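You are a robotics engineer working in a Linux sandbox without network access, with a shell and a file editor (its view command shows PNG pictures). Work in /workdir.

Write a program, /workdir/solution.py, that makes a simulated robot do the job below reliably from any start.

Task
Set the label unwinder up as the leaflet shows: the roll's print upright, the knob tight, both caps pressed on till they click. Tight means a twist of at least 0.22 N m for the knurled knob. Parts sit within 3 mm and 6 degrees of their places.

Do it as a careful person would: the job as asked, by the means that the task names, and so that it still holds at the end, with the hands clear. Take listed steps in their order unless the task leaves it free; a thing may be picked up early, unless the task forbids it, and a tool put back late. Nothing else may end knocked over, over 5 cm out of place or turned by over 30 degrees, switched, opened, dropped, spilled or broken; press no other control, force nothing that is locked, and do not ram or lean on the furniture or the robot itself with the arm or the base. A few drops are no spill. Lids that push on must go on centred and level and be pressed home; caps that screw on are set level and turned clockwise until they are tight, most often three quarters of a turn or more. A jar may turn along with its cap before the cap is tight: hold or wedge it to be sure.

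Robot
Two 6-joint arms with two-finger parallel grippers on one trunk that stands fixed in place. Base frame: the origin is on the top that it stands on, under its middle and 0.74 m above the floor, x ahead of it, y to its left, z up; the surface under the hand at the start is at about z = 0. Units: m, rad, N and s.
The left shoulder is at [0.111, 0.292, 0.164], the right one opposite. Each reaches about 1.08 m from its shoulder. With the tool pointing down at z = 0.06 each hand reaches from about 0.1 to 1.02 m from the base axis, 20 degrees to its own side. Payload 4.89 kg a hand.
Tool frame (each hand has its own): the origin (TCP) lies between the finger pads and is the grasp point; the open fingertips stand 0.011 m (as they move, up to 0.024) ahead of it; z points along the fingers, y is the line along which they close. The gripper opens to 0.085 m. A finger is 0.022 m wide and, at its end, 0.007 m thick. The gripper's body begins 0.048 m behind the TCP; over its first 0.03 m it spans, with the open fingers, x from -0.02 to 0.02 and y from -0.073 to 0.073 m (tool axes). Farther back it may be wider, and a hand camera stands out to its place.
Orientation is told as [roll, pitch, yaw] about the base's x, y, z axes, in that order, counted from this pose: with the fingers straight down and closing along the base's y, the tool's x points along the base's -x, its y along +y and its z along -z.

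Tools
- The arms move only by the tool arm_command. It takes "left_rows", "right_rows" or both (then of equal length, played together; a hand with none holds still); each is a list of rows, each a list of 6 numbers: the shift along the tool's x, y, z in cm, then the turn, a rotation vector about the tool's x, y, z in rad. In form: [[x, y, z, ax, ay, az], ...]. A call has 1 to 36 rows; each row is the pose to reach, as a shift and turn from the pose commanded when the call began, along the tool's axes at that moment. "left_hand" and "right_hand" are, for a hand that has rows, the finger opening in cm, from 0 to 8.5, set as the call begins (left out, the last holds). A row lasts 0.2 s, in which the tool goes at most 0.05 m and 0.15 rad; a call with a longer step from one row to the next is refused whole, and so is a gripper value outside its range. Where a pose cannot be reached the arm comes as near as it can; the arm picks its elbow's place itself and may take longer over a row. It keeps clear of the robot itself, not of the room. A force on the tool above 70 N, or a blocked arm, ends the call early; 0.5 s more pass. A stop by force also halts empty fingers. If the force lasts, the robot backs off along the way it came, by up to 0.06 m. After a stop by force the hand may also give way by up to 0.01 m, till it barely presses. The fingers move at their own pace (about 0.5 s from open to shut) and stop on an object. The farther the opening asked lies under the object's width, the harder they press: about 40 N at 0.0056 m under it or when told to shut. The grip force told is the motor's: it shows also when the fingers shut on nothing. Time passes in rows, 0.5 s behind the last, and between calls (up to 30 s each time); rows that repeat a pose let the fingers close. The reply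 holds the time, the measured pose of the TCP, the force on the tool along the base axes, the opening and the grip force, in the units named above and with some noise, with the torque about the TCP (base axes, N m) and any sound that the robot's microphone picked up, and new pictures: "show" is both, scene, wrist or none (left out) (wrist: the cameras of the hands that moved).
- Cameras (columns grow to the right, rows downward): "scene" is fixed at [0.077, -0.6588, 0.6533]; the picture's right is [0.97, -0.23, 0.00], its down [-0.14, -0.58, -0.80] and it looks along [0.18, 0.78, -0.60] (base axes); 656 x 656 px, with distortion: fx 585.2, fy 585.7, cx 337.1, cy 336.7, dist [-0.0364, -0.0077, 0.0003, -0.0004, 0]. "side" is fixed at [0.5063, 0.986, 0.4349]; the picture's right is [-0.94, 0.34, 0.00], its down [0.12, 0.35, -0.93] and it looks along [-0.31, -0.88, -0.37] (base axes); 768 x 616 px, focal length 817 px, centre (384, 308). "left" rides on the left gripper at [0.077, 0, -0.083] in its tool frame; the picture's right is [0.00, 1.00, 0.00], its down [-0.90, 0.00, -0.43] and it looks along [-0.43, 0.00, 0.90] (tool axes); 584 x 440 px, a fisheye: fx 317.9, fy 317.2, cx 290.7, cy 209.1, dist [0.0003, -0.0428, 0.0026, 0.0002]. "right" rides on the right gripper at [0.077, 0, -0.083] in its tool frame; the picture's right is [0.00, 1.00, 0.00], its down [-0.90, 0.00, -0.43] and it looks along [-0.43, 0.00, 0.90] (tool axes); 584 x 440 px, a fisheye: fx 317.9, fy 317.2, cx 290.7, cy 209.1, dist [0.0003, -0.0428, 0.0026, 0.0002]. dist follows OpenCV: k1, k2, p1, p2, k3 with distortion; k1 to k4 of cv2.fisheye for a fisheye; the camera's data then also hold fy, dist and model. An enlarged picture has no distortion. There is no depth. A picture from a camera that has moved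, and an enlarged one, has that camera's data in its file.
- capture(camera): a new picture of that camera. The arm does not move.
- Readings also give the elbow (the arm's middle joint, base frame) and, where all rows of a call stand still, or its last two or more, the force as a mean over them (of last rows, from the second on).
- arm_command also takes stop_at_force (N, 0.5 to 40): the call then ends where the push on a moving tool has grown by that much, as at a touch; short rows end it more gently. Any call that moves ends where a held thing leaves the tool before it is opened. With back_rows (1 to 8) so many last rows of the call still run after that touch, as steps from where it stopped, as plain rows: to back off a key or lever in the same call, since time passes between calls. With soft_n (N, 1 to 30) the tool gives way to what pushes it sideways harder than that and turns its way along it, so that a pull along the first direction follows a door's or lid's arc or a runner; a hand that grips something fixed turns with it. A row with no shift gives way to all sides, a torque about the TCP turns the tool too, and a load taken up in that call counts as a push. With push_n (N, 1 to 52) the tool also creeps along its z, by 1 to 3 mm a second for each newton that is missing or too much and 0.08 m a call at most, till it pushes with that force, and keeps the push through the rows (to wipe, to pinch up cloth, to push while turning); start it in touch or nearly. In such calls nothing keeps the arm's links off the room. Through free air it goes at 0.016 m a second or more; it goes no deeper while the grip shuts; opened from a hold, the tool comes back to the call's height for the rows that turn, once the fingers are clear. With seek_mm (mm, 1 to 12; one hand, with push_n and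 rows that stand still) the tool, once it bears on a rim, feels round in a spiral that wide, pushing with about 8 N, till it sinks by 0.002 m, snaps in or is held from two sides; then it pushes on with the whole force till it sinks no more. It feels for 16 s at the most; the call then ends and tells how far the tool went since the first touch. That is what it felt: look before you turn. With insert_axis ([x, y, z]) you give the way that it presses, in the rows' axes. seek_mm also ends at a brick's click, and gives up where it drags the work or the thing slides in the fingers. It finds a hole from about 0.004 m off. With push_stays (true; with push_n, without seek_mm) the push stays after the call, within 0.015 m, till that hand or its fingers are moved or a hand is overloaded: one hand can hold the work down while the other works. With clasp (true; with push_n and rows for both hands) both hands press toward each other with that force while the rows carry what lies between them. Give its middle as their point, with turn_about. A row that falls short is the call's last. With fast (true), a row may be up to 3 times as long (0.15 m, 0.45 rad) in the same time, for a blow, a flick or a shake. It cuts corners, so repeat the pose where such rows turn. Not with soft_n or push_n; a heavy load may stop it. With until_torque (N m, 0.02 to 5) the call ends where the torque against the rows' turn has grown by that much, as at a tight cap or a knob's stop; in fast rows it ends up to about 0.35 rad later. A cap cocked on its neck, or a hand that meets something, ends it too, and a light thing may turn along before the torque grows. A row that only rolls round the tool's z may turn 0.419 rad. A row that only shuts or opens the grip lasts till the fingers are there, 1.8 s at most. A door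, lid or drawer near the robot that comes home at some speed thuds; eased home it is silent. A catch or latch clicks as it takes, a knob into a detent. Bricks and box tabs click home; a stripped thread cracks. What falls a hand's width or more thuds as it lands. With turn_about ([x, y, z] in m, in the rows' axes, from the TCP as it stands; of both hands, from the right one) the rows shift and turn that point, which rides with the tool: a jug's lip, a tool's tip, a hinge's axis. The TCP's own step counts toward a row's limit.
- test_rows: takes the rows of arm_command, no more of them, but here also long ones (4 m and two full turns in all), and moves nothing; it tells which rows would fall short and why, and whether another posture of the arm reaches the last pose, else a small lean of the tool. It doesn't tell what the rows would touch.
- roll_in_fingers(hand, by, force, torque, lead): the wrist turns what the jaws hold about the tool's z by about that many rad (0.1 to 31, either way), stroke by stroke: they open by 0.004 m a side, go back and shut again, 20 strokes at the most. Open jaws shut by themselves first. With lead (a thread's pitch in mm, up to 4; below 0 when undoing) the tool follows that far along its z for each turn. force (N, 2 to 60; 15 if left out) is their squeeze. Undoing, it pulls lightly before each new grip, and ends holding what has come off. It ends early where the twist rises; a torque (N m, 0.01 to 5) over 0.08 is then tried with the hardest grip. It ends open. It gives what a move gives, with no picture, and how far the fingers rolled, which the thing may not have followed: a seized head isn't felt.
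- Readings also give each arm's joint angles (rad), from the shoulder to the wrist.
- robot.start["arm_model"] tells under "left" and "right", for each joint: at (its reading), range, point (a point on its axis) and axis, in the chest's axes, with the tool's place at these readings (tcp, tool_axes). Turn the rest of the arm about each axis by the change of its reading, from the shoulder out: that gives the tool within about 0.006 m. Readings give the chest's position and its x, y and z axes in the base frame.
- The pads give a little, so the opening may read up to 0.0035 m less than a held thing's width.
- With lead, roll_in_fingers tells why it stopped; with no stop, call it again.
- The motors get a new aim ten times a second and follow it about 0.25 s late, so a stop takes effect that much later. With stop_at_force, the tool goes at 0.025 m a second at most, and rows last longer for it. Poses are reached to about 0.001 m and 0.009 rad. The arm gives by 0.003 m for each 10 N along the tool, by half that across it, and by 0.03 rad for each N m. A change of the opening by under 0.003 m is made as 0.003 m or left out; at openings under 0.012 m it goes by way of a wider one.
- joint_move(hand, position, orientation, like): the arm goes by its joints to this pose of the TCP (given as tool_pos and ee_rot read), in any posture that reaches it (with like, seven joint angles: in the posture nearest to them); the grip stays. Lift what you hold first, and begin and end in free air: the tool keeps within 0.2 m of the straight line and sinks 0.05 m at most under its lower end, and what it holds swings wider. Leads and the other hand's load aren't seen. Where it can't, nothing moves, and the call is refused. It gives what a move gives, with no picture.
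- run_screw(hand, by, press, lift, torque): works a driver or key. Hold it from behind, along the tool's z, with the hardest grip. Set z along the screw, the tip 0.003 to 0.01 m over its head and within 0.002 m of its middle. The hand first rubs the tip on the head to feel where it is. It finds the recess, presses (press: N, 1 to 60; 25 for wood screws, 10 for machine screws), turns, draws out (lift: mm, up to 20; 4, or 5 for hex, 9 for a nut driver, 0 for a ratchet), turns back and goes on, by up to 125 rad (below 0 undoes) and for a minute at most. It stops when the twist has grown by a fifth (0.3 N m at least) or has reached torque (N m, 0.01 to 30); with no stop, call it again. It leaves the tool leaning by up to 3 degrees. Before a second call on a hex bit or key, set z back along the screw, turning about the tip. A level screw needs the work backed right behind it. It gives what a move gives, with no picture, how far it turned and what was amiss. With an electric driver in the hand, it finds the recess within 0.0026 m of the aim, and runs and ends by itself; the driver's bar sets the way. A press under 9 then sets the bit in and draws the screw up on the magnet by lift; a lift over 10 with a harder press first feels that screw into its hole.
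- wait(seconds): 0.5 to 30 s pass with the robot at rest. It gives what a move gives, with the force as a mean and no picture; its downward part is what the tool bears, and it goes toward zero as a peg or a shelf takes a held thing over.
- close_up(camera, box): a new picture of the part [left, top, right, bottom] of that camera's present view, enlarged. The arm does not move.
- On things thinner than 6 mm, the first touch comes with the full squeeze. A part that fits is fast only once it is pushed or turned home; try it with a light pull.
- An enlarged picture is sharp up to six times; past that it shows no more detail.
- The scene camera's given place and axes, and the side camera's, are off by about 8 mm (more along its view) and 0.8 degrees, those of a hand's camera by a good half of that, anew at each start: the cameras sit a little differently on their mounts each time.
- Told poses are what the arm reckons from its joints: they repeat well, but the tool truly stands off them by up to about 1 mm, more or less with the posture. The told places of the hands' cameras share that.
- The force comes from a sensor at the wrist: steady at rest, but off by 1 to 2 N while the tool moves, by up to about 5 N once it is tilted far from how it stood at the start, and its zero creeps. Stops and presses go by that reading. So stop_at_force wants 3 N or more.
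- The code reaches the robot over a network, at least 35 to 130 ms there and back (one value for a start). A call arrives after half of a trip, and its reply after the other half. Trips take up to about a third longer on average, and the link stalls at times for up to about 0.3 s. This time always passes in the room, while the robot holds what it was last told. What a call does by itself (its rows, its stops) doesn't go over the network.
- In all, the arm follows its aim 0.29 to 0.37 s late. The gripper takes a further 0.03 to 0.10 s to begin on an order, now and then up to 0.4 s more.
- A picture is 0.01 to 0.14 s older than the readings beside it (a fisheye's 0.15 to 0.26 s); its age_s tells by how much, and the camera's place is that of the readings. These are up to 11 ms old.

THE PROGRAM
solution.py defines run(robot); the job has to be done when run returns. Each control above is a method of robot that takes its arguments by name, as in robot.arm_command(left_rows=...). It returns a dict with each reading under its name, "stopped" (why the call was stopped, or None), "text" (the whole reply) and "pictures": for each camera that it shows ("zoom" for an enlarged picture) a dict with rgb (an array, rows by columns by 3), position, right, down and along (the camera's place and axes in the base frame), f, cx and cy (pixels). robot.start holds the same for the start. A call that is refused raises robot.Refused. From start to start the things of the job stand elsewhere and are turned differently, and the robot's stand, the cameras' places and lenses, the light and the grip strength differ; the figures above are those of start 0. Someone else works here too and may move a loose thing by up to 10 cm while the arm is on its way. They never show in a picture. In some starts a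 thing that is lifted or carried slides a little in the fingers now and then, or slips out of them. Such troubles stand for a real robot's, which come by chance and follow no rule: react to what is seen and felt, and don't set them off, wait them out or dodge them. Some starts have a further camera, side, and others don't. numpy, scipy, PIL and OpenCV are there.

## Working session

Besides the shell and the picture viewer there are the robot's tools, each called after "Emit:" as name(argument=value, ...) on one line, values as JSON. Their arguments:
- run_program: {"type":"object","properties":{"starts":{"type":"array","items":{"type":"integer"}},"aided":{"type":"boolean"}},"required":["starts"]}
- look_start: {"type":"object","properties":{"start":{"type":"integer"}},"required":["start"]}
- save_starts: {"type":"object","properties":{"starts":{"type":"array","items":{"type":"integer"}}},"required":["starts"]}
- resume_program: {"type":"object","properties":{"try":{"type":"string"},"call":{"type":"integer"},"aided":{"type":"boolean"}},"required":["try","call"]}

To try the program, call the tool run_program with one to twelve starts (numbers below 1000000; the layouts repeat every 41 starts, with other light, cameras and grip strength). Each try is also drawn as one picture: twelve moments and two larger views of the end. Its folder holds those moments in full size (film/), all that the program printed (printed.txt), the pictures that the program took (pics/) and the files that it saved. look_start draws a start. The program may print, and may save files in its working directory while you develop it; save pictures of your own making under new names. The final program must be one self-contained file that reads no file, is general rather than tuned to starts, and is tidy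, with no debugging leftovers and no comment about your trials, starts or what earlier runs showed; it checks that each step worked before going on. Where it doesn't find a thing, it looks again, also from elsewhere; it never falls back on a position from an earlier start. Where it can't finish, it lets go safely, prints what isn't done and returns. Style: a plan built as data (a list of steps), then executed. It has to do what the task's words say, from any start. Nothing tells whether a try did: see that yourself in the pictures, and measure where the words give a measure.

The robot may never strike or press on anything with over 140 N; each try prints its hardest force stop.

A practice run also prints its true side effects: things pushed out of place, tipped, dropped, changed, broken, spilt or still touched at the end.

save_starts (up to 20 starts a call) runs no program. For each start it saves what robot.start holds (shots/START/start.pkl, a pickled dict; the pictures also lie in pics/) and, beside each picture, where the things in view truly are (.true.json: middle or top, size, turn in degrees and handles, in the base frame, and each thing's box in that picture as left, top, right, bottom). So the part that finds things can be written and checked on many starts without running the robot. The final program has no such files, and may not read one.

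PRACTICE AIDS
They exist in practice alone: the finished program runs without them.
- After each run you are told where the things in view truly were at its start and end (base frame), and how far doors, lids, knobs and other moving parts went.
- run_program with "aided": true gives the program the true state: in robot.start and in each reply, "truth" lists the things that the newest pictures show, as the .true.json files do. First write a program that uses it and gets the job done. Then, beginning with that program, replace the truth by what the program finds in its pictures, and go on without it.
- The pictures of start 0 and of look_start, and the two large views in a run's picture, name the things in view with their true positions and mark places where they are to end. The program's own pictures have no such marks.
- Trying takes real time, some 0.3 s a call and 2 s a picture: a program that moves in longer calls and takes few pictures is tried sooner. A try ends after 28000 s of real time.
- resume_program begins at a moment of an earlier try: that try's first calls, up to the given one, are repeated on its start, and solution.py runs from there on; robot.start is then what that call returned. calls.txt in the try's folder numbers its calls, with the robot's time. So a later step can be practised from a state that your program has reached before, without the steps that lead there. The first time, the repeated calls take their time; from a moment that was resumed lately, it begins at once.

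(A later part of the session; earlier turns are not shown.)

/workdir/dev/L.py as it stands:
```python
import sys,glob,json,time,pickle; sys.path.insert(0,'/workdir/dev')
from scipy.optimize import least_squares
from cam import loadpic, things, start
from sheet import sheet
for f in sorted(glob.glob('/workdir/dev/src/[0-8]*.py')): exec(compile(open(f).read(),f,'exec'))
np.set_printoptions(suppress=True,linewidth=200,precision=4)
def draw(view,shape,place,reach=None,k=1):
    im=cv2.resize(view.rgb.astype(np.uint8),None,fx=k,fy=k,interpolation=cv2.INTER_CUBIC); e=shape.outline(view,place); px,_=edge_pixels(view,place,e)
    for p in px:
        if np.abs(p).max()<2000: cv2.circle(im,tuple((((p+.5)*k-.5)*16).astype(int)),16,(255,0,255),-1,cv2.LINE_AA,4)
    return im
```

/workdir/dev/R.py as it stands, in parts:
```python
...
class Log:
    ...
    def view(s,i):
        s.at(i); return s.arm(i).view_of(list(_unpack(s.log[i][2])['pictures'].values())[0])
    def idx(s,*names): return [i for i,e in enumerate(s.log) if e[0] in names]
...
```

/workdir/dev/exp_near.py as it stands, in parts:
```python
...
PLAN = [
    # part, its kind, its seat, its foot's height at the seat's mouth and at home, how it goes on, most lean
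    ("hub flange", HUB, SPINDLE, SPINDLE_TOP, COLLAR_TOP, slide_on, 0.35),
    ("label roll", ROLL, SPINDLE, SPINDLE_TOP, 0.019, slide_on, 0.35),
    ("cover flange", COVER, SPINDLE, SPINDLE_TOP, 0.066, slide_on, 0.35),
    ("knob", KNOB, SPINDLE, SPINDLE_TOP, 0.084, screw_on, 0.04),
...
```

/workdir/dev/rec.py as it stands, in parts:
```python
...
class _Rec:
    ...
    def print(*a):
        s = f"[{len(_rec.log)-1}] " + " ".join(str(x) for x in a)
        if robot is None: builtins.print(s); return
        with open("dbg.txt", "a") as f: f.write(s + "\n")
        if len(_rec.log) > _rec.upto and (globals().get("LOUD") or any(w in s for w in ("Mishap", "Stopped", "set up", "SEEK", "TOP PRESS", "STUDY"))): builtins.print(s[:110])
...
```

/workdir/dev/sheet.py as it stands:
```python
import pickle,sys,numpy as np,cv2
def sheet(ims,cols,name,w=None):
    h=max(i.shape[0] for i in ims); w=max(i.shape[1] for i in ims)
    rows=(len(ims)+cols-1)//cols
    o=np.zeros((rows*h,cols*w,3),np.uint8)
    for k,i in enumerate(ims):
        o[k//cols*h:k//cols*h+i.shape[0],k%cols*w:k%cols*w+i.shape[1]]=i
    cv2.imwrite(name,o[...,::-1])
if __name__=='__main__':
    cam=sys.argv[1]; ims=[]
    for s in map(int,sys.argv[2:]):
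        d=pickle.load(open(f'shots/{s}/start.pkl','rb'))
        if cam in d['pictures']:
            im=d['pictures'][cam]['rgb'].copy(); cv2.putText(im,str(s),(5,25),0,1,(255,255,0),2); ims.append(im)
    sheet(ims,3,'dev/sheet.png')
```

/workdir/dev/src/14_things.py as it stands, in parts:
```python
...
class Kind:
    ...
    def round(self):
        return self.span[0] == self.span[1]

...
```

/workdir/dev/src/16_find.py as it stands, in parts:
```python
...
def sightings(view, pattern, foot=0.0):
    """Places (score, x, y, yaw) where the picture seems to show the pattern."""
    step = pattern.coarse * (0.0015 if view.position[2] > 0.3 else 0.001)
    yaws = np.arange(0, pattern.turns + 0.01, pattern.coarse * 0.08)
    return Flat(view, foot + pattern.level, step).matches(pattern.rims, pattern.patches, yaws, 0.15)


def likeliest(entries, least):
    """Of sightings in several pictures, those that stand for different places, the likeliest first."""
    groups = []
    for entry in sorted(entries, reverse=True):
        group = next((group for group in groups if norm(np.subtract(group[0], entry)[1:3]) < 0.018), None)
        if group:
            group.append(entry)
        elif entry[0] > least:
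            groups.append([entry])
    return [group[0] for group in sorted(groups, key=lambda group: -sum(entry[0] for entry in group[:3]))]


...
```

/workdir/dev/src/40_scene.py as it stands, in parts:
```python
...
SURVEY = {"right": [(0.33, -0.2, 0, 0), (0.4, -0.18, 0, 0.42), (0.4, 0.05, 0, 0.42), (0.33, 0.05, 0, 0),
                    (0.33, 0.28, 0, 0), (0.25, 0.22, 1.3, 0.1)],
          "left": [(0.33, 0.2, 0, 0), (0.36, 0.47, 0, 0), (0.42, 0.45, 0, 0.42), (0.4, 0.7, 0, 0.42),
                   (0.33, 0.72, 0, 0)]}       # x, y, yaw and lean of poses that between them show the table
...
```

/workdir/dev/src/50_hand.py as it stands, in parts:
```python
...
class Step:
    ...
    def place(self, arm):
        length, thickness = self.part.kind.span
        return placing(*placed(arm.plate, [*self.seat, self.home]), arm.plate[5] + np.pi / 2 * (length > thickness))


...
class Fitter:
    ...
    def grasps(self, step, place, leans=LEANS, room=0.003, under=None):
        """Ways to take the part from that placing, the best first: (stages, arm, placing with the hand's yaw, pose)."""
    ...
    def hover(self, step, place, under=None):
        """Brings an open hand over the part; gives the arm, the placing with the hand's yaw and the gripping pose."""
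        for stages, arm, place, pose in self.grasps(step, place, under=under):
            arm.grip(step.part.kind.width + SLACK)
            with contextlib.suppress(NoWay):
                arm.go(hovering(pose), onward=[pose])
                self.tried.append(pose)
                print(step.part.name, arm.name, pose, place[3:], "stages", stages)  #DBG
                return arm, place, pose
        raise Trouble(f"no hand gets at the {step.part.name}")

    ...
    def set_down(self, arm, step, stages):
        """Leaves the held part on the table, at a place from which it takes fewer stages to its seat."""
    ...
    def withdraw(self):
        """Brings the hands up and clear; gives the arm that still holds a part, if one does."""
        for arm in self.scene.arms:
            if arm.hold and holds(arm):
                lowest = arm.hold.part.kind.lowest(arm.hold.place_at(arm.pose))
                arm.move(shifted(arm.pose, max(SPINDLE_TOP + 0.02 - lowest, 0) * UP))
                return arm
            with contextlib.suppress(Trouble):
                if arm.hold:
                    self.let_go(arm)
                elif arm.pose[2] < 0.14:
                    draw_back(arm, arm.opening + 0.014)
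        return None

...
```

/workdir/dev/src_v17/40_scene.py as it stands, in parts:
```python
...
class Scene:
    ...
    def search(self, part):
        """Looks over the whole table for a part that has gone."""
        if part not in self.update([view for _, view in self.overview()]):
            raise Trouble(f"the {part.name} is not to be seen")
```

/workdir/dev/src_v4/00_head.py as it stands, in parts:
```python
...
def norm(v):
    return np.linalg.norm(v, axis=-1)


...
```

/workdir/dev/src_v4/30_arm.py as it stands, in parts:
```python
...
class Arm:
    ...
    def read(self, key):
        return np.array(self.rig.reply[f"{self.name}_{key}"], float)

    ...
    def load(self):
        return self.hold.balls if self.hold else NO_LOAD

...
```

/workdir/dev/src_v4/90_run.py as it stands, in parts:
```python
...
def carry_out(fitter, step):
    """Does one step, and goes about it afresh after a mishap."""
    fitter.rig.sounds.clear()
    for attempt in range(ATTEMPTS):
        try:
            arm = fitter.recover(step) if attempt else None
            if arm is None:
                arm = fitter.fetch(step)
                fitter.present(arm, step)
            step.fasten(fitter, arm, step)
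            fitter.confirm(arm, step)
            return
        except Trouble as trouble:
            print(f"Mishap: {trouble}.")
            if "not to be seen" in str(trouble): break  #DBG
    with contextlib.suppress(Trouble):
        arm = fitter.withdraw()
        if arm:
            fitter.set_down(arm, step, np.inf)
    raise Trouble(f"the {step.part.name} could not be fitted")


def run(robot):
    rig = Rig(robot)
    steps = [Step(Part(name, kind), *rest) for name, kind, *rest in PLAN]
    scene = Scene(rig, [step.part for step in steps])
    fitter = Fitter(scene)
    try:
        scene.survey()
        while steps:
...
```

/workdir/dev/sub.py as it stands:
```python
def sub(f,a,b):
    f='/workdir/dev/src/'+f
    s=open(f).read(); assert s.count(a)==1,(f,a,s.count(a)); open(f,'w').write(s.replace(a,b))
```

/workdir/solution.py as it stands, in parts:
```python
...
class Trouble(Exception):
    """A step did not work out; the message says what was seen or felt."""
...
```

```bash
cd /workdir/runs; cat 031_start131/dbg.txt | cut -c1-210
```

```text
[42] SURVEY 11 [0.5071 0.4068 0.     0.     0.     0.0671] [ 0.329   0.4573  0.      0.      0.     -1.5693]
[54] CAL left 4 [ 0.3351  0.4557 -1.5679] [-0.0033  0.0004  0.0068 -0.005   0.0032  0.0003] 0.66
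[72] CAL right 4 [ 0.335   0.4552 -1.5709] [ 0.0001 -0.003  -0.0013 -0.0084  0.0007  0.005 ] 0.77
[80] hub flange left [0.1842 0.6166 0.0468 1.0472 0.15  ] [0.     0.     1.0472] stages 0
[82]    measure [0.1834 0.615  1.0472] 0.63
[85]    measure [0.1834 0.6147 1.0472] 0.63
[86]    closed 0.0245 41.0
[87]    measure [0.1834 0.6148 1.0493] 0.73
[90] Mishap: the left arm was stopped on its way: stopped in row 9 (left hand): the held thing left the tool; the commanded pose is now the measured one.
[95] hub flange left [0.3349 0.5207 0.0615 0.7883 0.    ] [0.     0.     0.7883] stages 0
[96]    at seat [ -0.4  -0.3  -1.7 -11.8  -1.2   0. ] 0.07
[106]    traces [[0.965, 0.357, 0.585, 2.88], [0.309, 0.371, 0.572, 2.72]]
[109]    traces [[0.776, 0.357, 0.589, 2.88], [0.286, 0.37, 0.574, 2.72], [0.255, 0.34, 0.596, 2.56]]
[120]    STUDY hub flange 4 [0.3612 0.5836 0.0493] [-0.2118  2.3169  2.9387] 0.6
[123] hub flange left [ 0.3304  0.5965  0.0404 -0.3948 -0.7   ] [-0.     -2.2965 -0.3948] stages 1
[124]    measure [ 0.3619  0.5827 -0.3925] 0.76
[127]    measure [ 0.3617  0.5834 -0.3784] 0.57
[128]    closed 0.024 42.2
[129]    measure [ 0.3615  0.5818 -0.394 ] 0.55
[134]    hold [0.  0.  0.5] 0.6 0.8 [0.77 0.86] 
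[136]    set down [ 0.2403  0.6661  0.0329  0.     -0.7185  1.309 ] -0.0009274818998514511
[148]    traces [[0.985, 0.24, 0.669, 0.0], [0.566, 0.084, 0.932, 1.28], [0.361, 0.066, 0.938, 1.28]]
[151]    traces [[0.826, 0.24, 0.668, 0.0]]
[162]    STUDY hub flange 4 [0.2403 0.6682 0.0018] [ 0.0003 -0.0013  0.0552] 0.64
[165] hub flange left [0.2403 0.6682 0.0455 1.323  0.    ] [0.    0.    1.323] stages 0
[166]    measure [0.2401 0.6684 1.323 ] 0.78
[169]    measure [0.2406 0.6683 1.323 ] 0.73
[170]    closed 0.024 42.1
[171]    measure [0.2398 0.6688 1.323 ] 0.75
[175]    hold [0.3 0.  0.1] 0.0 0.3 [0.85 0.82] 
[177]    lower True 0.0 None
[180]    at seat [0.4 0.5 0.  0.1 5.2 0. ] 0.48
[183] label roll left [ 0.4215  0.0008  0.0388 -0.5236  0.    ] [ 0.      0.     -0.5236] stages 0
[194]    traces [[0.432, 0.435, -0.016, 0.0], [0.514, 0.434, -0.086, 0.0], [0.212, 0.27, 0.178, 0.0]]
[197]    traces [[0.434, 0.438, -0.082, 0.0], [0.394, 0.436, -0.018, 0.0]]
[208]    STUDY label roll 4 [ 0.4309 -0.0224  0.03  ] [0.011  1.7014 1.6717] 0.1
[211]    traces []
[249]    traces [[0.538, 0.422, -0.071, 0.0], [0.523, 0.429, -0.028, 0.0], [0.501, 0.42, -0.012, 0.0], [0.732, 0.126, 0.756, 0.0], [0.518, 0.429, -0.101, 0.0]]
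[252]    traces [[0.406, 0.437, -0.086, 0.0], [0.357, 0.437, -0.019, 0.0]]
[263]    STUDY label roll 4 [ 0.4362 -0.0179  0.0371] [0.0075 1.6265 3.5523] 0.1
[266]    traces [[0.434, 0.434, -0.083, 0.0], [0.411, 0.436, -0.016, 0.0]]
[277]    STUDY label roll 4 [ 0.4344 -0.0159  0.0365] [0.0055 1.6248 4.5502] 0.11
[284]    traces [[0.764, 0.125, 0.755, 0.0]]
[295]    STUDY label roll 4 [0.1254 0.755  0.0232] [-0.001  -0.0022  2.3948] 0.78
[298] label roll left [0.1254 0.755  0.0388 1.7181 0.    ] [0.     0.     1.7181] stages 0
[299]    measure [0.1257 0.7551 1.7181] 0.73
[302]    measure [0.1261 0.755  1.7181] 0.55
[303]    closed 0.0571 42.2
[304]    measure [0.1263 0.7549 1.721 ] 0.5
[308]    hold [0.1 0.  0.1] -0.1 0.1 [0.66 0.68] 
[310]    lower True -0.2 None
[313]    at seat [-0.3  0.3 -0.2 -2.3  7.6  0. ] 0.72
[333] cover flange right [ 0.2     0.4203  0.0309  2.3562 -0.5   ] [0.     0.     2.3562] stages 1
[349]    traces [[0.989, 0.195, 0.426, 0.0], [0.601, 0.117, 0.408, 2.88], [0.622, 0.051, 0.471, 0.96], [0.598, 0.105, 0.433, 0.32], [0.607, 0.084, 0.36, 2.08]]
[352]    traces [[0.414, 0.266, 0.388, 0.0], [0.294, 0.289, 0.419, 3.04], [0.294, 0.211, 0.429, 0.8], [0.27, 0.348, 0.43, 2.72], [0.356, 0.364, 0.386, 0.16]]
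[364]    STUDY cover flange 4 [0.1984 0.427  0.0019] [-0.0528  0.3266  0.0142] 0.16
[367]    traces [[0.99, 0.194, 0.426, 0.0], [0.404, 0.12, 0.194, 0.0], [0.387, 0.258, 0.378, 0.0], [0.391, 0.118, 0.22, 0.0], [0.25, 0.278, 0.399, 2.72]]
[370]    traces [[0.502, -0.044, 0.67, 0.16], [0.427, -0.052, 0.543, 2.88], [0.291, -0.056, 0.601, 0.32], [0.285, 0.218, 0.561, 0.0], [0.295, -0.064, 0.653, 3.04]]
[408]    traces [[0.988, 0.195, 0.425, 0.0], [0.967, 0.198, 0.407, 0.48], [0.704, 0.207, 0.441, 1.92], [0.715, 0.546, 0.351, 2.56], [0.655, 0.114, 0.403, 2.56]]
[411]    traces [[0.981, 0.195, 0.426, 0.0], [0.626, 0.107, 0.395, 2.88], [0.582, 0.085, 0.365, 1.76], [0.489, 0.041, 0.367, 1.12], [0.481, 0.103, 0.425, 0.96]]
[421]    STUDY cover flange 4 [0.1952 0.4266 0.002 ] [-0.009  -0.0061  4.9902] 0.65
[424] cover flange right [ 0.1977  0.423   0.0306  2.1774 -0.3   ] [0.     0.     2.1774] stages 0
[425]    measure [0.195  0.4264 2.1774] 0.53
[428]    measure [0.1948 0.4265 2.1774] 0.59
[429]    closed 0.0307 41.5
[430]    measure [0.1944 0.4268 2.1769] 0.6
[431] Mishap: the right arm finds no clear way.
[437]    hold [ 8.6  0.  -1. ] 0.7 7.3 [0.45 0.26] 
[439]    set down [0.15   0.1552 0.     0.     0.     5.7596] 0.00180000000000001
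[451]    traces [[0.992, 0.149, 0.156, 0.0], [0.655, 0.075, 0.373, 1.92], [0.655, 0.003, 0.019, 1.44], [0.589, 0.114, 0.395, 0.16], [0.547, 0.015, -0.039, 0.96]]
[454]    traces [[0.989, 0.15, 0.156, 0.0], [0.534, 0.089, 0.34, 1.92], [0.477, 0.295, 0.036, 1.6], [0.413, 0.071, 0.332, 1.44], [0.22, 0.282, 0.053, 1.12]]
[465]    STUDY cover flange 4 [0.1495 0.1568 0.0019] [ 0.007  -0.0013  3.9503] 0.66
[473] cover flange left [ 0.1495  0.1568  0.0284 -0.9528  0.    ] [ 0.      0.     -0.9528] stages 0
[474]    measure [ 0.1504  0.1564 -0.9528] 0.61
[477]    measure [ 0.1507  0.1559 -0.9528] 0.55
[478]    closed 0.0317 42.1
[479]    measure [ 0.1505  0.1555 -0.96  ] 0.6
[483]    hold [-0.3  0.   0. ] -0.0 0.3 [0.63 0.67] 
[485]    lower True 0.0 None
[488]    at seat [  0.3  -0.6   0.2  -0.9 -10.2   0. ] 0.6
[491] knob left [0.4125 0.7924 0.0258 1.0472 0.    ] [0.     0.     1.0472] stages 0
[493]    measure [0.4133 0.7947 1.0472] 0.7
[496]    measure [0.4138 0.7947 1.0472] 0.67
[497]    closed 0.0329 41.7
[498]    measure [0.414  0.7948 1.047 ] 0.68
[502]    hold [0.  0.  0.1] 0.2 0.1 [0.7  0.69] 
[504]    lower True 0.4 None
[505]    roll 18.326 None 3.8 3.3
[507]    roll 15.708 None 0.6 0.7
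[509]    roll 3.944 the twist at the wrist rose to the torque asked for 0 -0.3
[512]    twist stopped in row 3 (left hand): the torque grew by the amount asked; the commanded pose is now the measured one -0.015004000002666551 [-0.01  0.31 -0.32]
[515]    at seat [ 0.4  0.2 -0.7  2.2 -2.1  0. ] 0.74
[518] white roller left [ 0.221   0.2262  0.0448 -0.5236  0.15  ] [ 0.      0.     -0.5236] stages 0
[520]    measure [ 0.2202  0.2265 -0.5236] 0.84
[523]    measure [ 0.2202  0.2261 -0.5236] 0.86
[524]    closed 0.0257 42.0
[525]    measure [ 0.2199  0.2255 -0.52  ] 0.84
[529]    hold [-0.4  0.   0.1] -0.1 0.4 [0.85 0.78] 
[531]    lower True -0.1 None
[534]    at seat [ 0.1 -0.4  0.4 -3.1  2.3  0. ] 0.9
[543] blue roller right [ 0.1143  0.2801  0.0448  1.0472 -0.15  ] [0.     0.     1.0472] stages 0
[545]    measure [0.1147 0.281  1.0472] 0.99
[548]    measure [0.1147 0.2812 1.0472] 0.77
[549]    closed 0.0259 42.3
[550]    measure [0.1147 0.2814 1.0486] 0.64
[554]    hold [ 0.8  0.  -0.2] -0.2 0.6 [0.77 0.8 ] 
[556]    lower True -0.1 None
[559]    at seat [-0.2 -0.1  0.6 -0.5  1.3  0. ] 0.92
[568] white roller's cap left [ 0.4455  0.4293  0.0267 -0.      0.    ] [ 0.  0. -0.] stages 0
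[570]    measure [0.4471 0.4296 0.    ] 0.82
[573]    measure [0.4469 0.4291 0.    ] 0.95
[574]    closed 0.0197 43.1
[575]    measure [0.4469 0.429  0.003 ] 0.91
[579]    hold [0.5 0.  0. ] 0.1 0.4 [0.91 0.97] 
[581]    lower True 0.4 snap
[584]    at seat [-0.2 -0.2  1.   0.4  3.4  0. ] 0.86
[587] blue roller's cap left [ 0.4437  0.3012  0.0267 -0.2618  0.    ] [ 0.      0.     -0.2618] stages 0
[589]    measure [ 0.4443  0.3013 -0.2618] 0.88
[592]    measure [ 0.4443  0.3012 -0.2618] 0.97
[593]    closed 0.0199 43.5
[594]    measure [ 0.4445  0.3012 -0.267 ] 0.96
[598]    hold [ 0.  0. -0.] 0.1 0.0 [0.98 0.98] 
[600]    lower True 0.4 snap
[603]    at seat [ 0.1 -0.3  0.8 -0.1  4.1  0. ] 0.89
[606] peel plate left [ 0.3122  0.1851  0.0619 -1.3016  0.    ] [ 0.      0.     -1.3016] stages 0
[608]    measure [ 0.3122  0.1859 -1.3129] 0.68
[611]    measure [ 0.3131  0.183  -1.3156] 0.77
[612]    closed 0.0029 38.1
[613]    measure [ 0.313   0.1831 -1.3135] 0.6
[618]    hold [-0.1 -0.  -0.3] -0.1 0.5 [0.6  0.68] 
[620]    lower True 0.1 None
[623]    at seat [-0.3 -0.3  0.3 -0.4 13.9  0. ] 0.63
[623] The label unwinder is set up.
```

View /workdir/runs/031_start131/film.png

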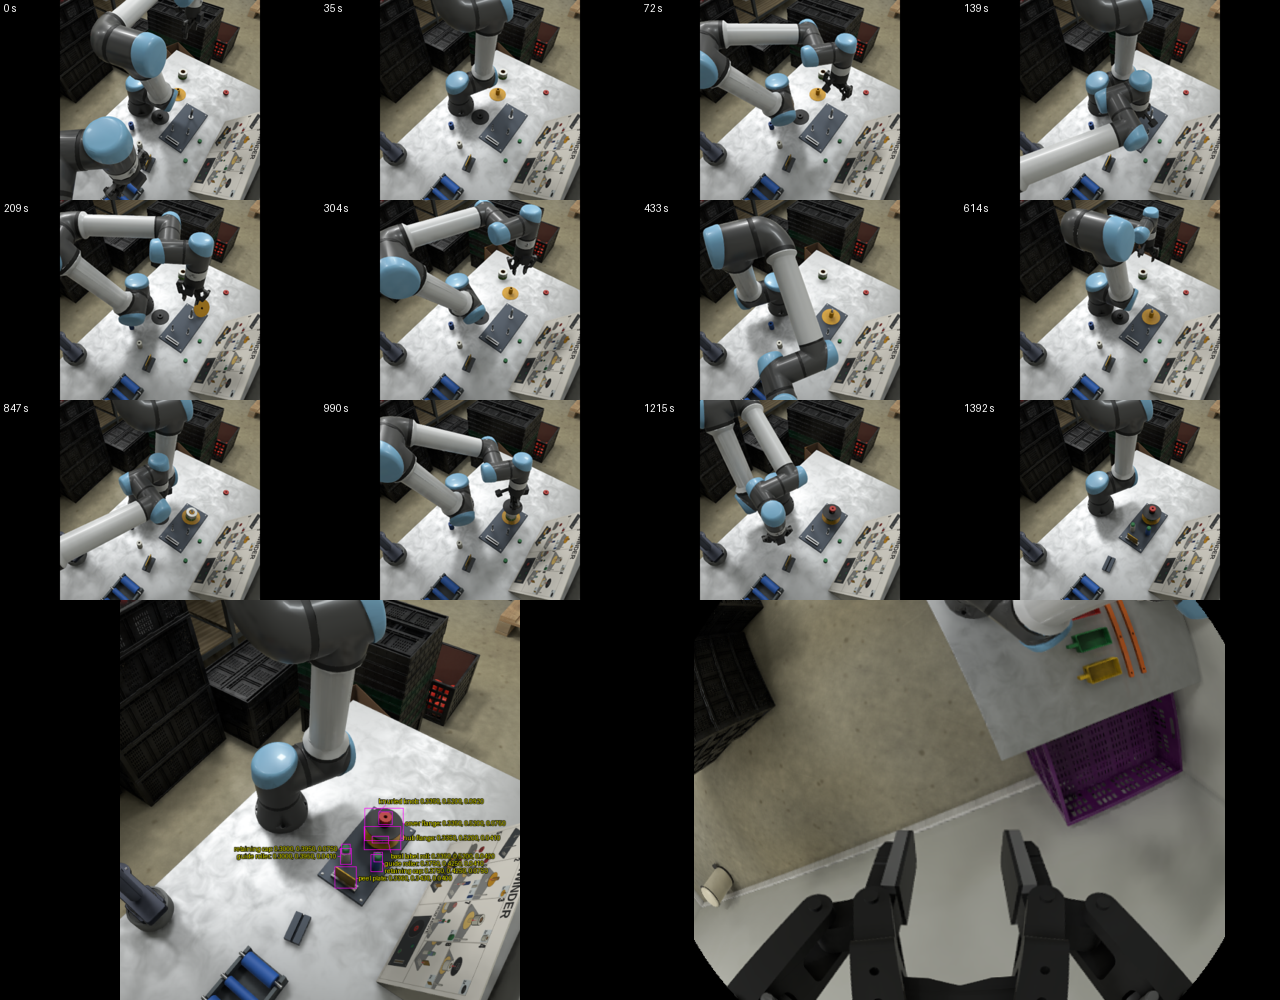

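```bash
cd /workdir/runs; for s in 133 135 130 134; do echo == $s; grep -n -B3 -A4 STUDY 031_start$s/dbg.txt | cut -c1-170 | grep -v "measure\|closed"; done; cat ../dev/R.py; cat ../dev/ev.py
```

```text
== 133
30-[147]    traces [[0.953, 0.201, 0.396, 0.0]]
31-[150]    traces [[0.912, 0.202, 0.394, 0.0]]
32:[160]    STUDY knob 4 [0.2025 0.3951 0.0093] [-0.0305 -0.0023  0.2611] 0.77
33-[169] knob right [ 0.2032  0.393   0.0272  1.9061 -0.15  ] [0.     0.     1.9061] stages 1
--
39-[182]    set down [0.21   0.3056 0.     0.     0.     1.0472] 3.465361809550094e-05
40-[194]    traces [[0.962, 0.212, 0.304, 0.0], [0.252, 0.56, 0.15, 0.96]]
41-[197]    traces [[0.896, 0.21, 0.305, 0.0]]
42:[213]    STUDY knob 4 [0.2101 0.3046 0.0089] [0.0148 0.0149 4.1792] 0.77
43-[216] knob right [0.2101 0.3046 0.0258 1.039  0.    ] [0.    0.    1.039] stages 0
--
93-[344]    traces [[0.842, 0.338, -0.215, 1.36], [0.228, 0.566, -0.077, 0.08]]
94-[347]    traces [[0.877, 0.337, -0.215, 1.36]]
95:[358]    STUDY peel plate 4 [ 0.3342 -0.2143  0.0363] [ 0.134  -0.0008  1.3805] 0.75
96-[361] peel plate left [ 0.3355 -0.2146  0.0621 -1.7611  0.    ] [-0.134   0.0008 -1.7611] stages 0
== 135
67-[237]    traces [[0.828, 0.078, 0.004, 0.0]]
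68-[240]    traces [[0.736, 0.076, 0.0, 0.0]]
69:[251]    STUDY blue roller's cap 4 [0.0769 0.0014 0.0083] [0.0033 0.0002 0.2722] 0.71
70-[255] blue roller's cap left [ 0.0844  0.002   0.0291 -3.0648 -0.5   ] [ 0.      0.     -3.0648] stages 1
--
76-[268]    set down [0.15   0.0048 0.     0.     0.     4.4506] -9.99999999999994e-05
77-[280]    traces [[0.984, 0.152, 0.006, 0.0]]
78-[283]    traces [[0.943, 0.15, 0.005, 0.0]]
79:[294]    STUDY blue roller's cap 4 [0.1507 0.005  0.008 ] [-0.0011  0.0032  4.7011] 0.81
80-[297] blue roller's cap left [ 0.1507  0.005   0.0267 -2.2976  0.    ] [ 0.      0.     -2.2976] stages 0
== 130
43-[180]    traces [[0.967, 0.14, -0.207, 0.0], [0.503, -0.028, -0.061, 2.48], [0.461, 0.042, 0.099, 0.0], [0.469, 0.041, 0.059, 0.0], [0.442, 0.038, 0.13, 0.0]]
44-[183]    traces [[0.924, 0.139, -0.207, 0.0], [0.33, -0.03, -0.248, 1.52], [0.321, 0.171, -0.228, 2.48], [0.311, -0.031, -0.334, 1.6], [0.294, -0.003, -0.357, 0.8]]
45:[194]    STUDY white roller 4 [ 0.1401 -0.207   0.0252] [-0.0018 -0.0004  0.0096] 0.76
46-[197] white roller left [ 0.1401 -0.207   0.0434 -1.0732  0.    ] [ 0.      0.     -1.0732] stages 0
== 134
15-[110]    traces [[0.87, 0.28, 0.296, 0.0], [0.5, 0.595, 0.216, 0.0], [0.369, 0.658, 0.155, 0.0], [0.248, 0.308, 0.266, 0.0], [0.224, 0.559, 0.065, 0.0]]
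16-[113]    traces [[0.656, 0.279, 0.296, 0.0]]
17:[124]    STUDY label roll 4 [0.2797 0.297  0.0231] [ 0.0021 -0.0041 -0.5124] 0.87
18-[127] label roll right [0.2797 0.297  0.0388 1.2666 0.    ] [0.     0.     1.2666] stages 0
from L import *
exec(open('/workdir/dev/rec.py').read().split('_run = run')[0].replace('import pickle, os, time,','import pickle, os,'))
class Log:
    def __init__(s,run):
        s.dir=sorted(glob.glob(f'/workdir/runs/{run}'))[-1]; s.log=pickle.load(open(s.dir+'/log.pkl','rb'))
        class FR: start=_unpack(s.log[0][2])
        s.rig=Rig(FR)
        import re,os
        for l in (open(s.dir+'/dbg.txt') if os.path.exists(s.dir+'/dbg.txt') else []):
            if 'CAL' in l:
                A=getattr(s.rig,l.split()[2]); v=[np.array(x.split(),float) for x in re.findall(r'\[([-\d. e+]+)\]',l)]
                A.plate=placing(v[1][0],v[1][1],0,v[1][2]); A.mount=v[2]
    def at(s,i):
        s.rig.reply=[r for n,k,r in s.log[:i+1] if not isinstance(r,str) and 'left_tool_pos' in r][-1]
    def arm(s,i):
        k=s.log[i][1]; return getattr(s.rig,k.get('camera') or k.get('hand') or ('left' if 'left_rows' in k else 'right'))
    def view(s,i):
        s.at(i); return s.arm(i).view_of(list(_unpack(s.log[i][2])['pictures'].values())[0])
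    def idx(s,*names): return [i for i,e in enumerate(s.log) if e[0] in names]
    def truth(s,i,name): return [t for t in s.log[i][2].get('truth',[]) if name in t['name']]
def small(im,k=.5,t=''):
    im=cv2.resize(np.asarray(im,np.uint8),None,fx=k,fy=k,interpolation=cv2.INTER_AREA); cv2.putText(im,str(t),(3,14),0,.5,(255,0,0),1); return im
from R import *
import sys
G=Log(sys.argv[1]); a,b=int(sys.argv[2]),int(sys.argv[3]); names=sys.argv[4:]
for i in range(a,min(b+1,len(G.log))):
    n,k,r=G.log[i]
    if isinstance(r,str): print(i,n,'REFUSED',r[:100]); continue
    if 'left_tool_pos' not in r: continue
    G.at(i); A=G.arm(i); P=A.pose
    T=[t for t in r.get('truth',[]) if any(x in t['name'] for x in names)]
    if len(T)>1 and len(names)==1: T=[min(T,key=lambda t:norm(np.array(t['centre'])-P[:3]))]
    print(i,A.name[0],len(k.get(A.name+'_rows',[])) or n,{x:(round(v,1) if isinstance(v,float) else v) for x,v in k.items() if 'rows' not in x and 'axis' not in x} or '',P.round(4),'w',A.opening,A.read('grasp_force'),A.read('contact_force'),str(r.get('stopped') or '').split(': ')[-1][:36],r.get('heard') or '',*[(t['centre'],t['tilt']) for t in T])
```

```bash
cd /workdir/dev; cat L.py | head -30; nproc; cat > sv.py <<'EOF'
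from R import *
import sys, re
from multiprocessing import Pool
NAMES={'hub flange':'hub','label roll':'label roll','cover flange':'cover','knob':'knurled','white roller':'guide roller','blue roller':'guide roller',"white roller's cap":'retaining',"peel plate":'peel plate'}
def one(run):
    G=Log(run)
    n=int(re.search(r'\[(\d+)\] SURVEY',open(G.dir+'/dbg.txt').read()).group(1))
    caps=[i for i in G.idx('capture') if i<=n]
    truth={}
    for i in caps:
        for t in G.log[i][2].get('truth',[]): truth[(t['name'],round(t['centre'][0],2),round(t['centre'][1],2))]=t
    views=[G.view(i) for i in caps]
    out={}
    for name,kind,*_ in PLAN:
        if name not in NAMES: continue
        es=[e for v in views for e in sightings(v,kind.standing,kind.foot)]
        out[name]=(es,[t['centre'] for t in truth.values() if NAMES[name] in t['name'] and 'stand' not in t['name']])
    l=[x for x in open(G.dir+'/dbg.txt') if 'SURVEY' in x][0]
    v=[np.array(x.split(),float) for x in re.findall(r'\[([-\d. e+]+)\]',l)]
    return run,out,v[1],G.rig.left.plate if G.rig.left.plate is not None else G.rig.right.plate
if __name__=='__main__':
    runs=[os.path.basename(d) for p in ('025','028','031') for d in sorted(glob.glob(f'/workdir/runs/{p}_*'))]
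    with Pool(4) as P: res=P.map(one,runs)
    pickle.dump(res,open('sv.pkl','wb'))
EOF
time python3 sv.py
```

```text
import sys,glob,json,time,pickle; sys.path.insert(0,'/workdir/dev')
from scipy.optimize import least_squares
from cam import loadpic, things, start
from sheet import sheet
for f in sorted(glob.glob('/workdir/dev/src/[0-8]*.py')): exec(compile(open(f).read(),f,'exec'))
np.set_printoptions(suppress=True,linewidth=200,precision=4)
def draw(view,shape,place,reach=None,k=1):
    im=cv2.resize(view.rgb.astype(np.uint8),None,fx=k,fy=k,interpolation=cv2.INTER_CUBIC); e=shape.outline(view,place); px,_=edge_pixels(view,place,e)
    for p in px:
        if np.abs(p).max()<2000: cv2.circle(im,tuple((((p+.5)*k-.5)*16).astype(int)),16,(255,0,255),-1,cv2.LINE_AA,4)
    return im
2multiprocessing.pool.RemoteTraceback: 
"""
Traceback (most recent call last):
  File "/workdir/dev/sv.py", line 14, in one
    for name,kind,*_ in PLAN:
                        ^^^^
NameError: name 'PLAN' is not defined. Did you mean: 'PLATE'?
"""

The above exception was the direct cause of the following exception:

Traceback (most recent call last):
  File "/workdir/dev/sv.py", line 23, in <module>
    with Pool(4) as P: res=P.map(one,runs)
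                           ~~~~~^^^^^^^^^^
NameError: name 'PLAN' is not defined

real	0m1.879s
user	0m2.704s
sys	0m0.518s
```

```bash
cd /workdir/dev; sed -i "1a exec(open('/workdir/dev/src/90_run.py').read())" sv.py; sed -i 's/Pool(4)/Pool(2)/' sv.py; time python3 sv.py
cat > sv2.py <<'EOF'
from R import *
res=pickle.load(open('sv.pkl','rb'))
def groups(entries,least):
    gs=[]
    for entry in sorted(entries, reverse=True):
        g=next((g for g in gs if norm(np.subtract(g[0], entry)[1:3]) < 0.018), None)
        if g: g.append(entry)
        elif entry[0]>least: gs.append([entry])
    return gs
offs=[]
for run,out,rough,plate in res:
    for name,(es,tr) in out.items():
        tr=np.array(tr)
        if not len(tr): print(run,name,'no truth'); continue
        offs+=list(tr[:,1]-plate[1])
        gs=[g for g in groups(es,.5) if abs(g[0][2]-plate[1])<.52]
        good=[g for g in gs if norm(tr[:,:2]-g[0][1:3]).min()<.02]; bad=[g for g in gs if g not in good]
        f=lambda g:(np.round([e[0] for e in g[:3]],2).tolist(),np.round(np.array(g[0][1:3])-[0,plate[1]],2).tolist())
        s=lambda g,p:sum(e[0]**p for e in g[:3])
        if not good: print(run,name,'MISSED',tr[:,:2].round(2).tolist(),[f(g) for g in bad[:2]]); continue
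        if bad and max(s(g,1) for g in bad)>.7*min(s(g,1) for g in good): print(run,name,[f(g) for g in good],'BAD',[f(g) for g in bad[:2]])
print(min(offs),max(offs))
EOF
python3 sv2.py
```

```text
025_start101 peel plate [([0.9300000071525574, 0.9200000166893005, 0.8899999856948853], [0.41, -0.22])] BAD [([0.8100000023841858, 0.75, 0.2800000011920929], [0.19, 0.28]), ([0.7300000190734863, 0.6499999761581421, 0.6499999761581421], [0.22, 0.21])]
025_start82 peel plate [([0.8899999856948853, 0.8199999928474426, 0.8100000023841858], [0.42, -0.2])] BAD [([0.9200000166893005, 0.5, 0.27000001072883606], [0.17, 0.11]), ([0.8700000047683716, 0.8100000023841858, 0.7699999809265137], [0.41, -0.16])]
025_start83 peel plate [([0.8899999856948853, 0.8700000047683716, 0.8600000143051147], [0.29, -0.24])] BAD [([0.8500000238418579, 0.6000000238418579, 0.4099999964237213], [0.09, 0.07]), ([0.8299999833106995, 0.5600000023841858], [0.1, 0.09])]
025_start84 peel plate [([0.8899999856948853, 0.8799999952316284, 0.8700000047683716], [0.45, -0.24])] BAD [([0.800000011920929, 0.550000011920929], [0.17, -0.05]), ([0.7900000214576721, 0.7300000190734863, 0.5899999737739563], [0.17, -0.0])]
025_start89 peel plate [([0.8600000143051147, 0.8600000143051147, 0.8199999928474426], [0.29, -0.27])] BAD [([0.9100000262260437, 0.44999998807907104, 0.4000000059604645], [0.18, 0.13]), ([0.8500000238418579, 0.7300000190734863, 0.28999999165534973], [0.15, 0.04])]
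025_start95 label roll [([0.8899999856948853, 0.8500000238418579], [0.1, 0.26])] BAD [([0.5099999904632568, 0.49000000953674316, 0.4000000059604645], [0.38, -0.45])]
025_start95 white roller's cap [([0.949999988079071, 0.8399999737739563, 0.7699999809265137], [0.14, 0.14]), ([0.9399999976158142, 0.9200000166893005, 0.8799999952316284], [0.41, -0.05]), ([0.5699999928474426], [0.4, -0.03])] BAD [([0.8999999761581421], [0.61, 0.01]), ([0.7200000286102295], [0.67, 0.01])]
025_start95 peel plate [([0.8600000143051147, 0.8500000238418579, 0.8500000238418579], [0.28, -0.24])] BAD [([0.8700000047683716, 0.800000011920929], [0.28, -0.21]), ([0.800000011920929, 0.28999999165534973, 0.28999999165534973], [0.32, 0.19])]
025_start96 peel plate [([0.8999999761581421, 0.8899999856948853, 0.7799999713897705], [0.45, -0.26])] BAD [([0.8199999928474426, 0.8199999928474426], [0.44, -0.24]), ([0.7400000095367432, 0.6800000071525574, 0.4099999964237213], [0.18, -0.01])]
025_start98 peel plate [([0.9100000262260437, 0.8899999856948853, 0.8600000143051147], [0.45, -0.13])] BAD [([0.7799999713897705, 0.7400000095367432, 0.33000001311302185], [0.16, 0.02]), ([0.7699999809265137, 0.5, 0.2800000011920929], [0.2, -0.06])]
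025_start99 peel plate [([0.8999999761581421, 0.7900000214576721, 0.7900000214576721], [0.4, -0.19]), ([0.8399999737739563, 0.7599999904632568, 0.699999988079071], [0.39, -0.18])] BAD [([0.8399999737739563], [0.16, 0.1]), ([0.7200000286102295, 0.5899999737739563, 0.33000001311302185], [0.18, -0.01])]
028_start107 peel plate [([0.8700000047683716, 0.8399999737739563, 0.8299999833106995], [0.34, -0.19])] BAD [([0.7900000214576721], [0.34, -0.16]), ([0.7599999904632568, 0.5, 0.3499999940395355], [0.19, -0.02])]
028_start110 peel plate [([0.8899999856948853, 0.8899999856948853, 0.8500000238418579], [0.44, -0.17]), ([0.6200000047683716, 0.3700000047683716], [0.42, -0.18])] BAD [([0.8500000238418579], [0.13, 0.07]), ([0.8199999928474426, 0.5799999833106995], [0.17, -0.05])]
028_start112 peel plate [([0.9100000262260437, 0.8899999856948853, 0.8600000143051147], [0.32, -0.24])] BAD [([0.800000011920929, 0.699999988079071, 0.3100000023841858], [0.21, 0.25]), ([0.7099999785423279, 0.5799999833106995, 0.5699999928474426], [0.24, 0.19])]
028_start113 white roller [([0.9300000071525574, 0.8100000023841858], [0.11, -0.03])] BAD [([0.8199999928474426, 0.4300000071525574, 0.36000001430511475], [0.28, 0.06])]
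028_start113 peel plate [([0.8600000143051147, 0.8299999833106995, 0.8199999928474426], [0.37, -0.19]), ([0.8299999833106995], [0.37, -0.21])] BAD [([0.8100000023841858], [0.37, -0.17]), ([0.7200000286102295], [0.18, 0.5])]
028_start116 peel plate [([0.8799999952316284, 0.8600000143051147, 0.800000011920929], [0.33, -0.24])] BAD [([0.9399999976158142], [0.17, 0.31]), ([0.8799999952316284, 0.8500000238418579, 0.6100000143051147], [0.32, -0.21])]
028_start117 peel plate [([0.8999999761581421, 0.8600000143051147, 0.8500000238418579], [0.41, -0.24])] BAD [([0.7799999713897705, 0.5899999737739563, 0.550000011920929], [0.18, 0.1]), ([0.7599999904632568], [0.1, 0.04])]
028_start119 white roller [([0.949999988079071, 0.6800000071525574], [0.08, -0.25])] BAD [([0.6800000071525574, 0.3799999952316284, 0.3700000047683716], [0.33, 0.06])]
028_start119 peel plate [([0.8999999761581421, 0.8399999737739563, 0.8299999833106995], [0.35, -0.26])] BAD [([0.7300000190734863, 0.5199999809265137, 0.46000000834465027], [0.38, 0.39]), ([0.6600000262260437, 0.6200000047683716, 0.5299999713897705], [0.42, 0.37])]
031_start126 peel plate [([0.8899999856948853, 0.7699999809265137, 0.46000000834465027], [0.4, -0.22])] BAD [([0.9200000166893005], [-0.07, 0.44]), ([0.9100000262260437], [0.13, 0.32])]
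031_start128 peel plate [([0.9200000166893005, 0.800000011920929], [0.41, -0.19])] BAD [([0.8700000047683716, 0.7799999713897705, 0.75], [0.4, -0.16]), ([0.8100000023841858, 0.5199999809265137], [0.12, 0.13])]
031_start130 peel plate [([0.8600000143051147, 0.8100000023841858, 0.7900000214576721], [0.29, -0.27]), ([0.550000011920929], [0.27, -0.26])] BAD [([0.8700000047683716, 0.5099999904632568, 0.44999998807907104], [0.18, 0.13]), ([0.7599999904632568, 0.7400000095367432, 0.33000001311302185], [0.15, 0.04])]
031_start131 label roll [([0.7400000095367432, 0.7400000095367432], [0.12, 0.3])] BAD [([0.5299999713897705, 0.5099999904632568, 0.5099999904632568], [0.43, -0.48]), ([0.5199999809265137, 0.5199999809265137, 0.49000000953674316], [0.42, -0.46])]
031_start131 white roller's cap [([0.9599999785423279, 0.8500000238418579, 0.8399999737739563], [0.45, -0.03]), ([0.8700000047683716, 0.8500000238418579, 0.8299999833106995], [0.44, -0.15]), ([0.5699999928474426], [0.44, -0.17])] BAD [([0.7099999785423279], [0.7, -0.19])]
031_start131 peel plate [([0.9100000262260437, 0.8600000143051147, 0.8600000143051147], [0.31, -0.29])] BAD [([0.8299999833106995, 0.8199999928474426, 0.7300000190734863], [0.18, 0.1]), ([0.7799999713897705, 0.6899999976158142], [0.2, 0.11])]
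031_start134 peel plate [([0.8299999833106995, 0.8299999833106995, 0.8199999928474426], [0.38, -0.19]), ([0.5], [0.36, -0.19])] BAD [([0.7400000095367432, 0.7300000190734863, 0.6800000071525574], [0.17, 0.22]), ([0.7400000095367432, 0.7300000190734863], [0.14, 0.22])]
031_start135 peel plate [([0.8899999856948853, 0.8399999737739563, 0.75], [0.41, -0.27])] BAD [([0.8299999833106995], [0.4, -0.22]), ([0.8299999833106995, 0.6800000071525574], [0.4, -0.24])]
-0.3503 0.4164
real	6m1.858s
user	11m24.503s
sys	0m31.320s
```

```bash
cd /workdir/dev; cp -r src src_v5; cat > e1.py <<'EOF'
from sub import sub
sub('16_find.py', "key=lambda group: -sum(entry[0] for entry in group[:3]))]", "key=lambda group: -sum(entry[0] ** 3 for entry in group[:3]))]")
sub('50_hand.py', "for stages, arm, place, pose in self.grasps(step, place, under=under):", "for _, arm, place, pose in self.grasps(step, place, under=under):")
sub('50_hand.py', ', place[3:], "stages", stages)  #DBG', ', place[3:])  #DBG')
sub('90_run.py', '''    with contextlib.suppress(Trouble):
        arm = fitter.withdraw()
        if arm:
            fitter.set_down(arm, step, np.inf)
    raise Trouble(f"the {step.part.name} could not be fitted")
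''', '''    raise Trouble(f"the {step.part.name} could not be fitted")


def give_up(fitter, step):
    """Leaves a part that is still held on the table."""
    with contextlib.suppress(Trouble):
        arm = fitter.withdraw()
        if arm:
            fitter.set_down(arm, step, np.inf)
''')
sub('90_run.py', '''    except Trouble as trouble:
        print(f"Stopped: {trouble}. Not done: {', '.join(step.part.name for step in steps)}.")
''', '''    except Exception as trouble:        # whatever went wrong, the hands still have to come clear
        print(f"Stopped: {trouble}. Not done: {', '.join(step.part.name for step in steps)}.")
        give_up(fitter, steps[0])
''')
EOF
python3 e1.py
cat > final.sh <<'EOF'
#!/bin/bash
cd /workdir; cat dev/src/*.py | grep -v '#DBG' > solution.py; python3 -m py_compile solution.py
EOF
chmod +x final.sh; ./final.sh; awk 'length>120{print FILENAME": "FNR": "length": "$0}' ../solution.py; wc -l ../solution.py
cat > lint.py <<'EOF'
import ast,sys,collections,re
src=open('/workdir/solution.py').read(); t=ast.parse(src)
words=collections.Counter(re.findall(r'[A-Za-z_]\w*',src))
for n in ast.walk(t):
    if isinstance(n,(ast.FunctionDef,ast.ClassDef)) and words[n.name]<2: print('unused def',n.name)
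    if isinstance(n,ast.Attribute) and isinstance(n.ctx,ast.Store):
        if not any(isinstance(m,ast.Attribute) and m.attr==n.attr and isinstance(m.ctx,ast.Load) for m in ast.walk(t)): print('unused attr',n.attr)
    if isinstance(n,ast.FunctionDef):
        st={m.id for m in ast.walk(n) if isinstance(m,ast.Name) and isinstance(m.ctx,ast.Store)}|{a.arg for a in n.args.args}
        ld={m.id for m in ast.walk(n) if isinstance(m,ast.Name) and isinstance(m.ctx,ast.Load)}
        if st-ld-{'_','self'}: print('unused local',n.name,st-ld-{'_','self'})
for n in t.body:
    if isinstance(n,ast.Assign):
        for m in ast.walk(n):
            if isinstance(m,ast.Name) and isinstance(m.ctx,ast.Store) and words[m.id]<2: print('unused const',m.id)
    if isinstance(n,(ast.Import,ast.ImportFrom)):
        for a in n.names:
            if words[a.asname or a.name]<2: print('unused import',a.name)
    if isinstance(n,ast.ClassDef):
        for m in n.body:
            if isinstance(m,ast.AnnAssign) and not any(isinstance(k,ast.Attribute) and k.attr==m.target.id for k in ast.walk(t)): print('unused field',m.target.id)
EOF
python3 lint.py; grep -n "print(\|truth\|open(" ../solution.py
```

```text
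../solution.py: 464: 122:             Pattern(0.046, rings_at(0.029, 0.0145), [("white", rings_at(0.019, 0.025)), ("hole", rings_at(0.005, 0.01))]),
../solution.py: 466: 123: KNOB = Kind(turned_part([(0.0164, 0.017), (0.0164, 0.0053), (0.0095, 0)], both_ends([(0.0052, 0), (0.0042, 0.001)], 0.017),
../solution.py: 614: 124:         lead += sign * np.sum((green > 1.2 * np.maximum(red, blue)) & view.shows(pixels) & ROLL.shape.in_sight(points, eye))
../solution.py: 1165: 124:             for way, rank, part in sorted(pairs, key=lambda pair: pair[0] + 0.03 * pair[1] + 0.1 * (pair[2].place is None)):
../solution.py: 1194: 123:         """Brings a camera about that high over the point, with one of these turns of the wrist; gives its arm, or None."""
1756 ../solution.py
1728:            print(f"Mishap: {trouble}.")
1750:        print("The label unwinder is set up.")
1752:        print(f"Stopped: {trouble}. Not done: {', '.join(step.part.name for step in steps)}.")
```

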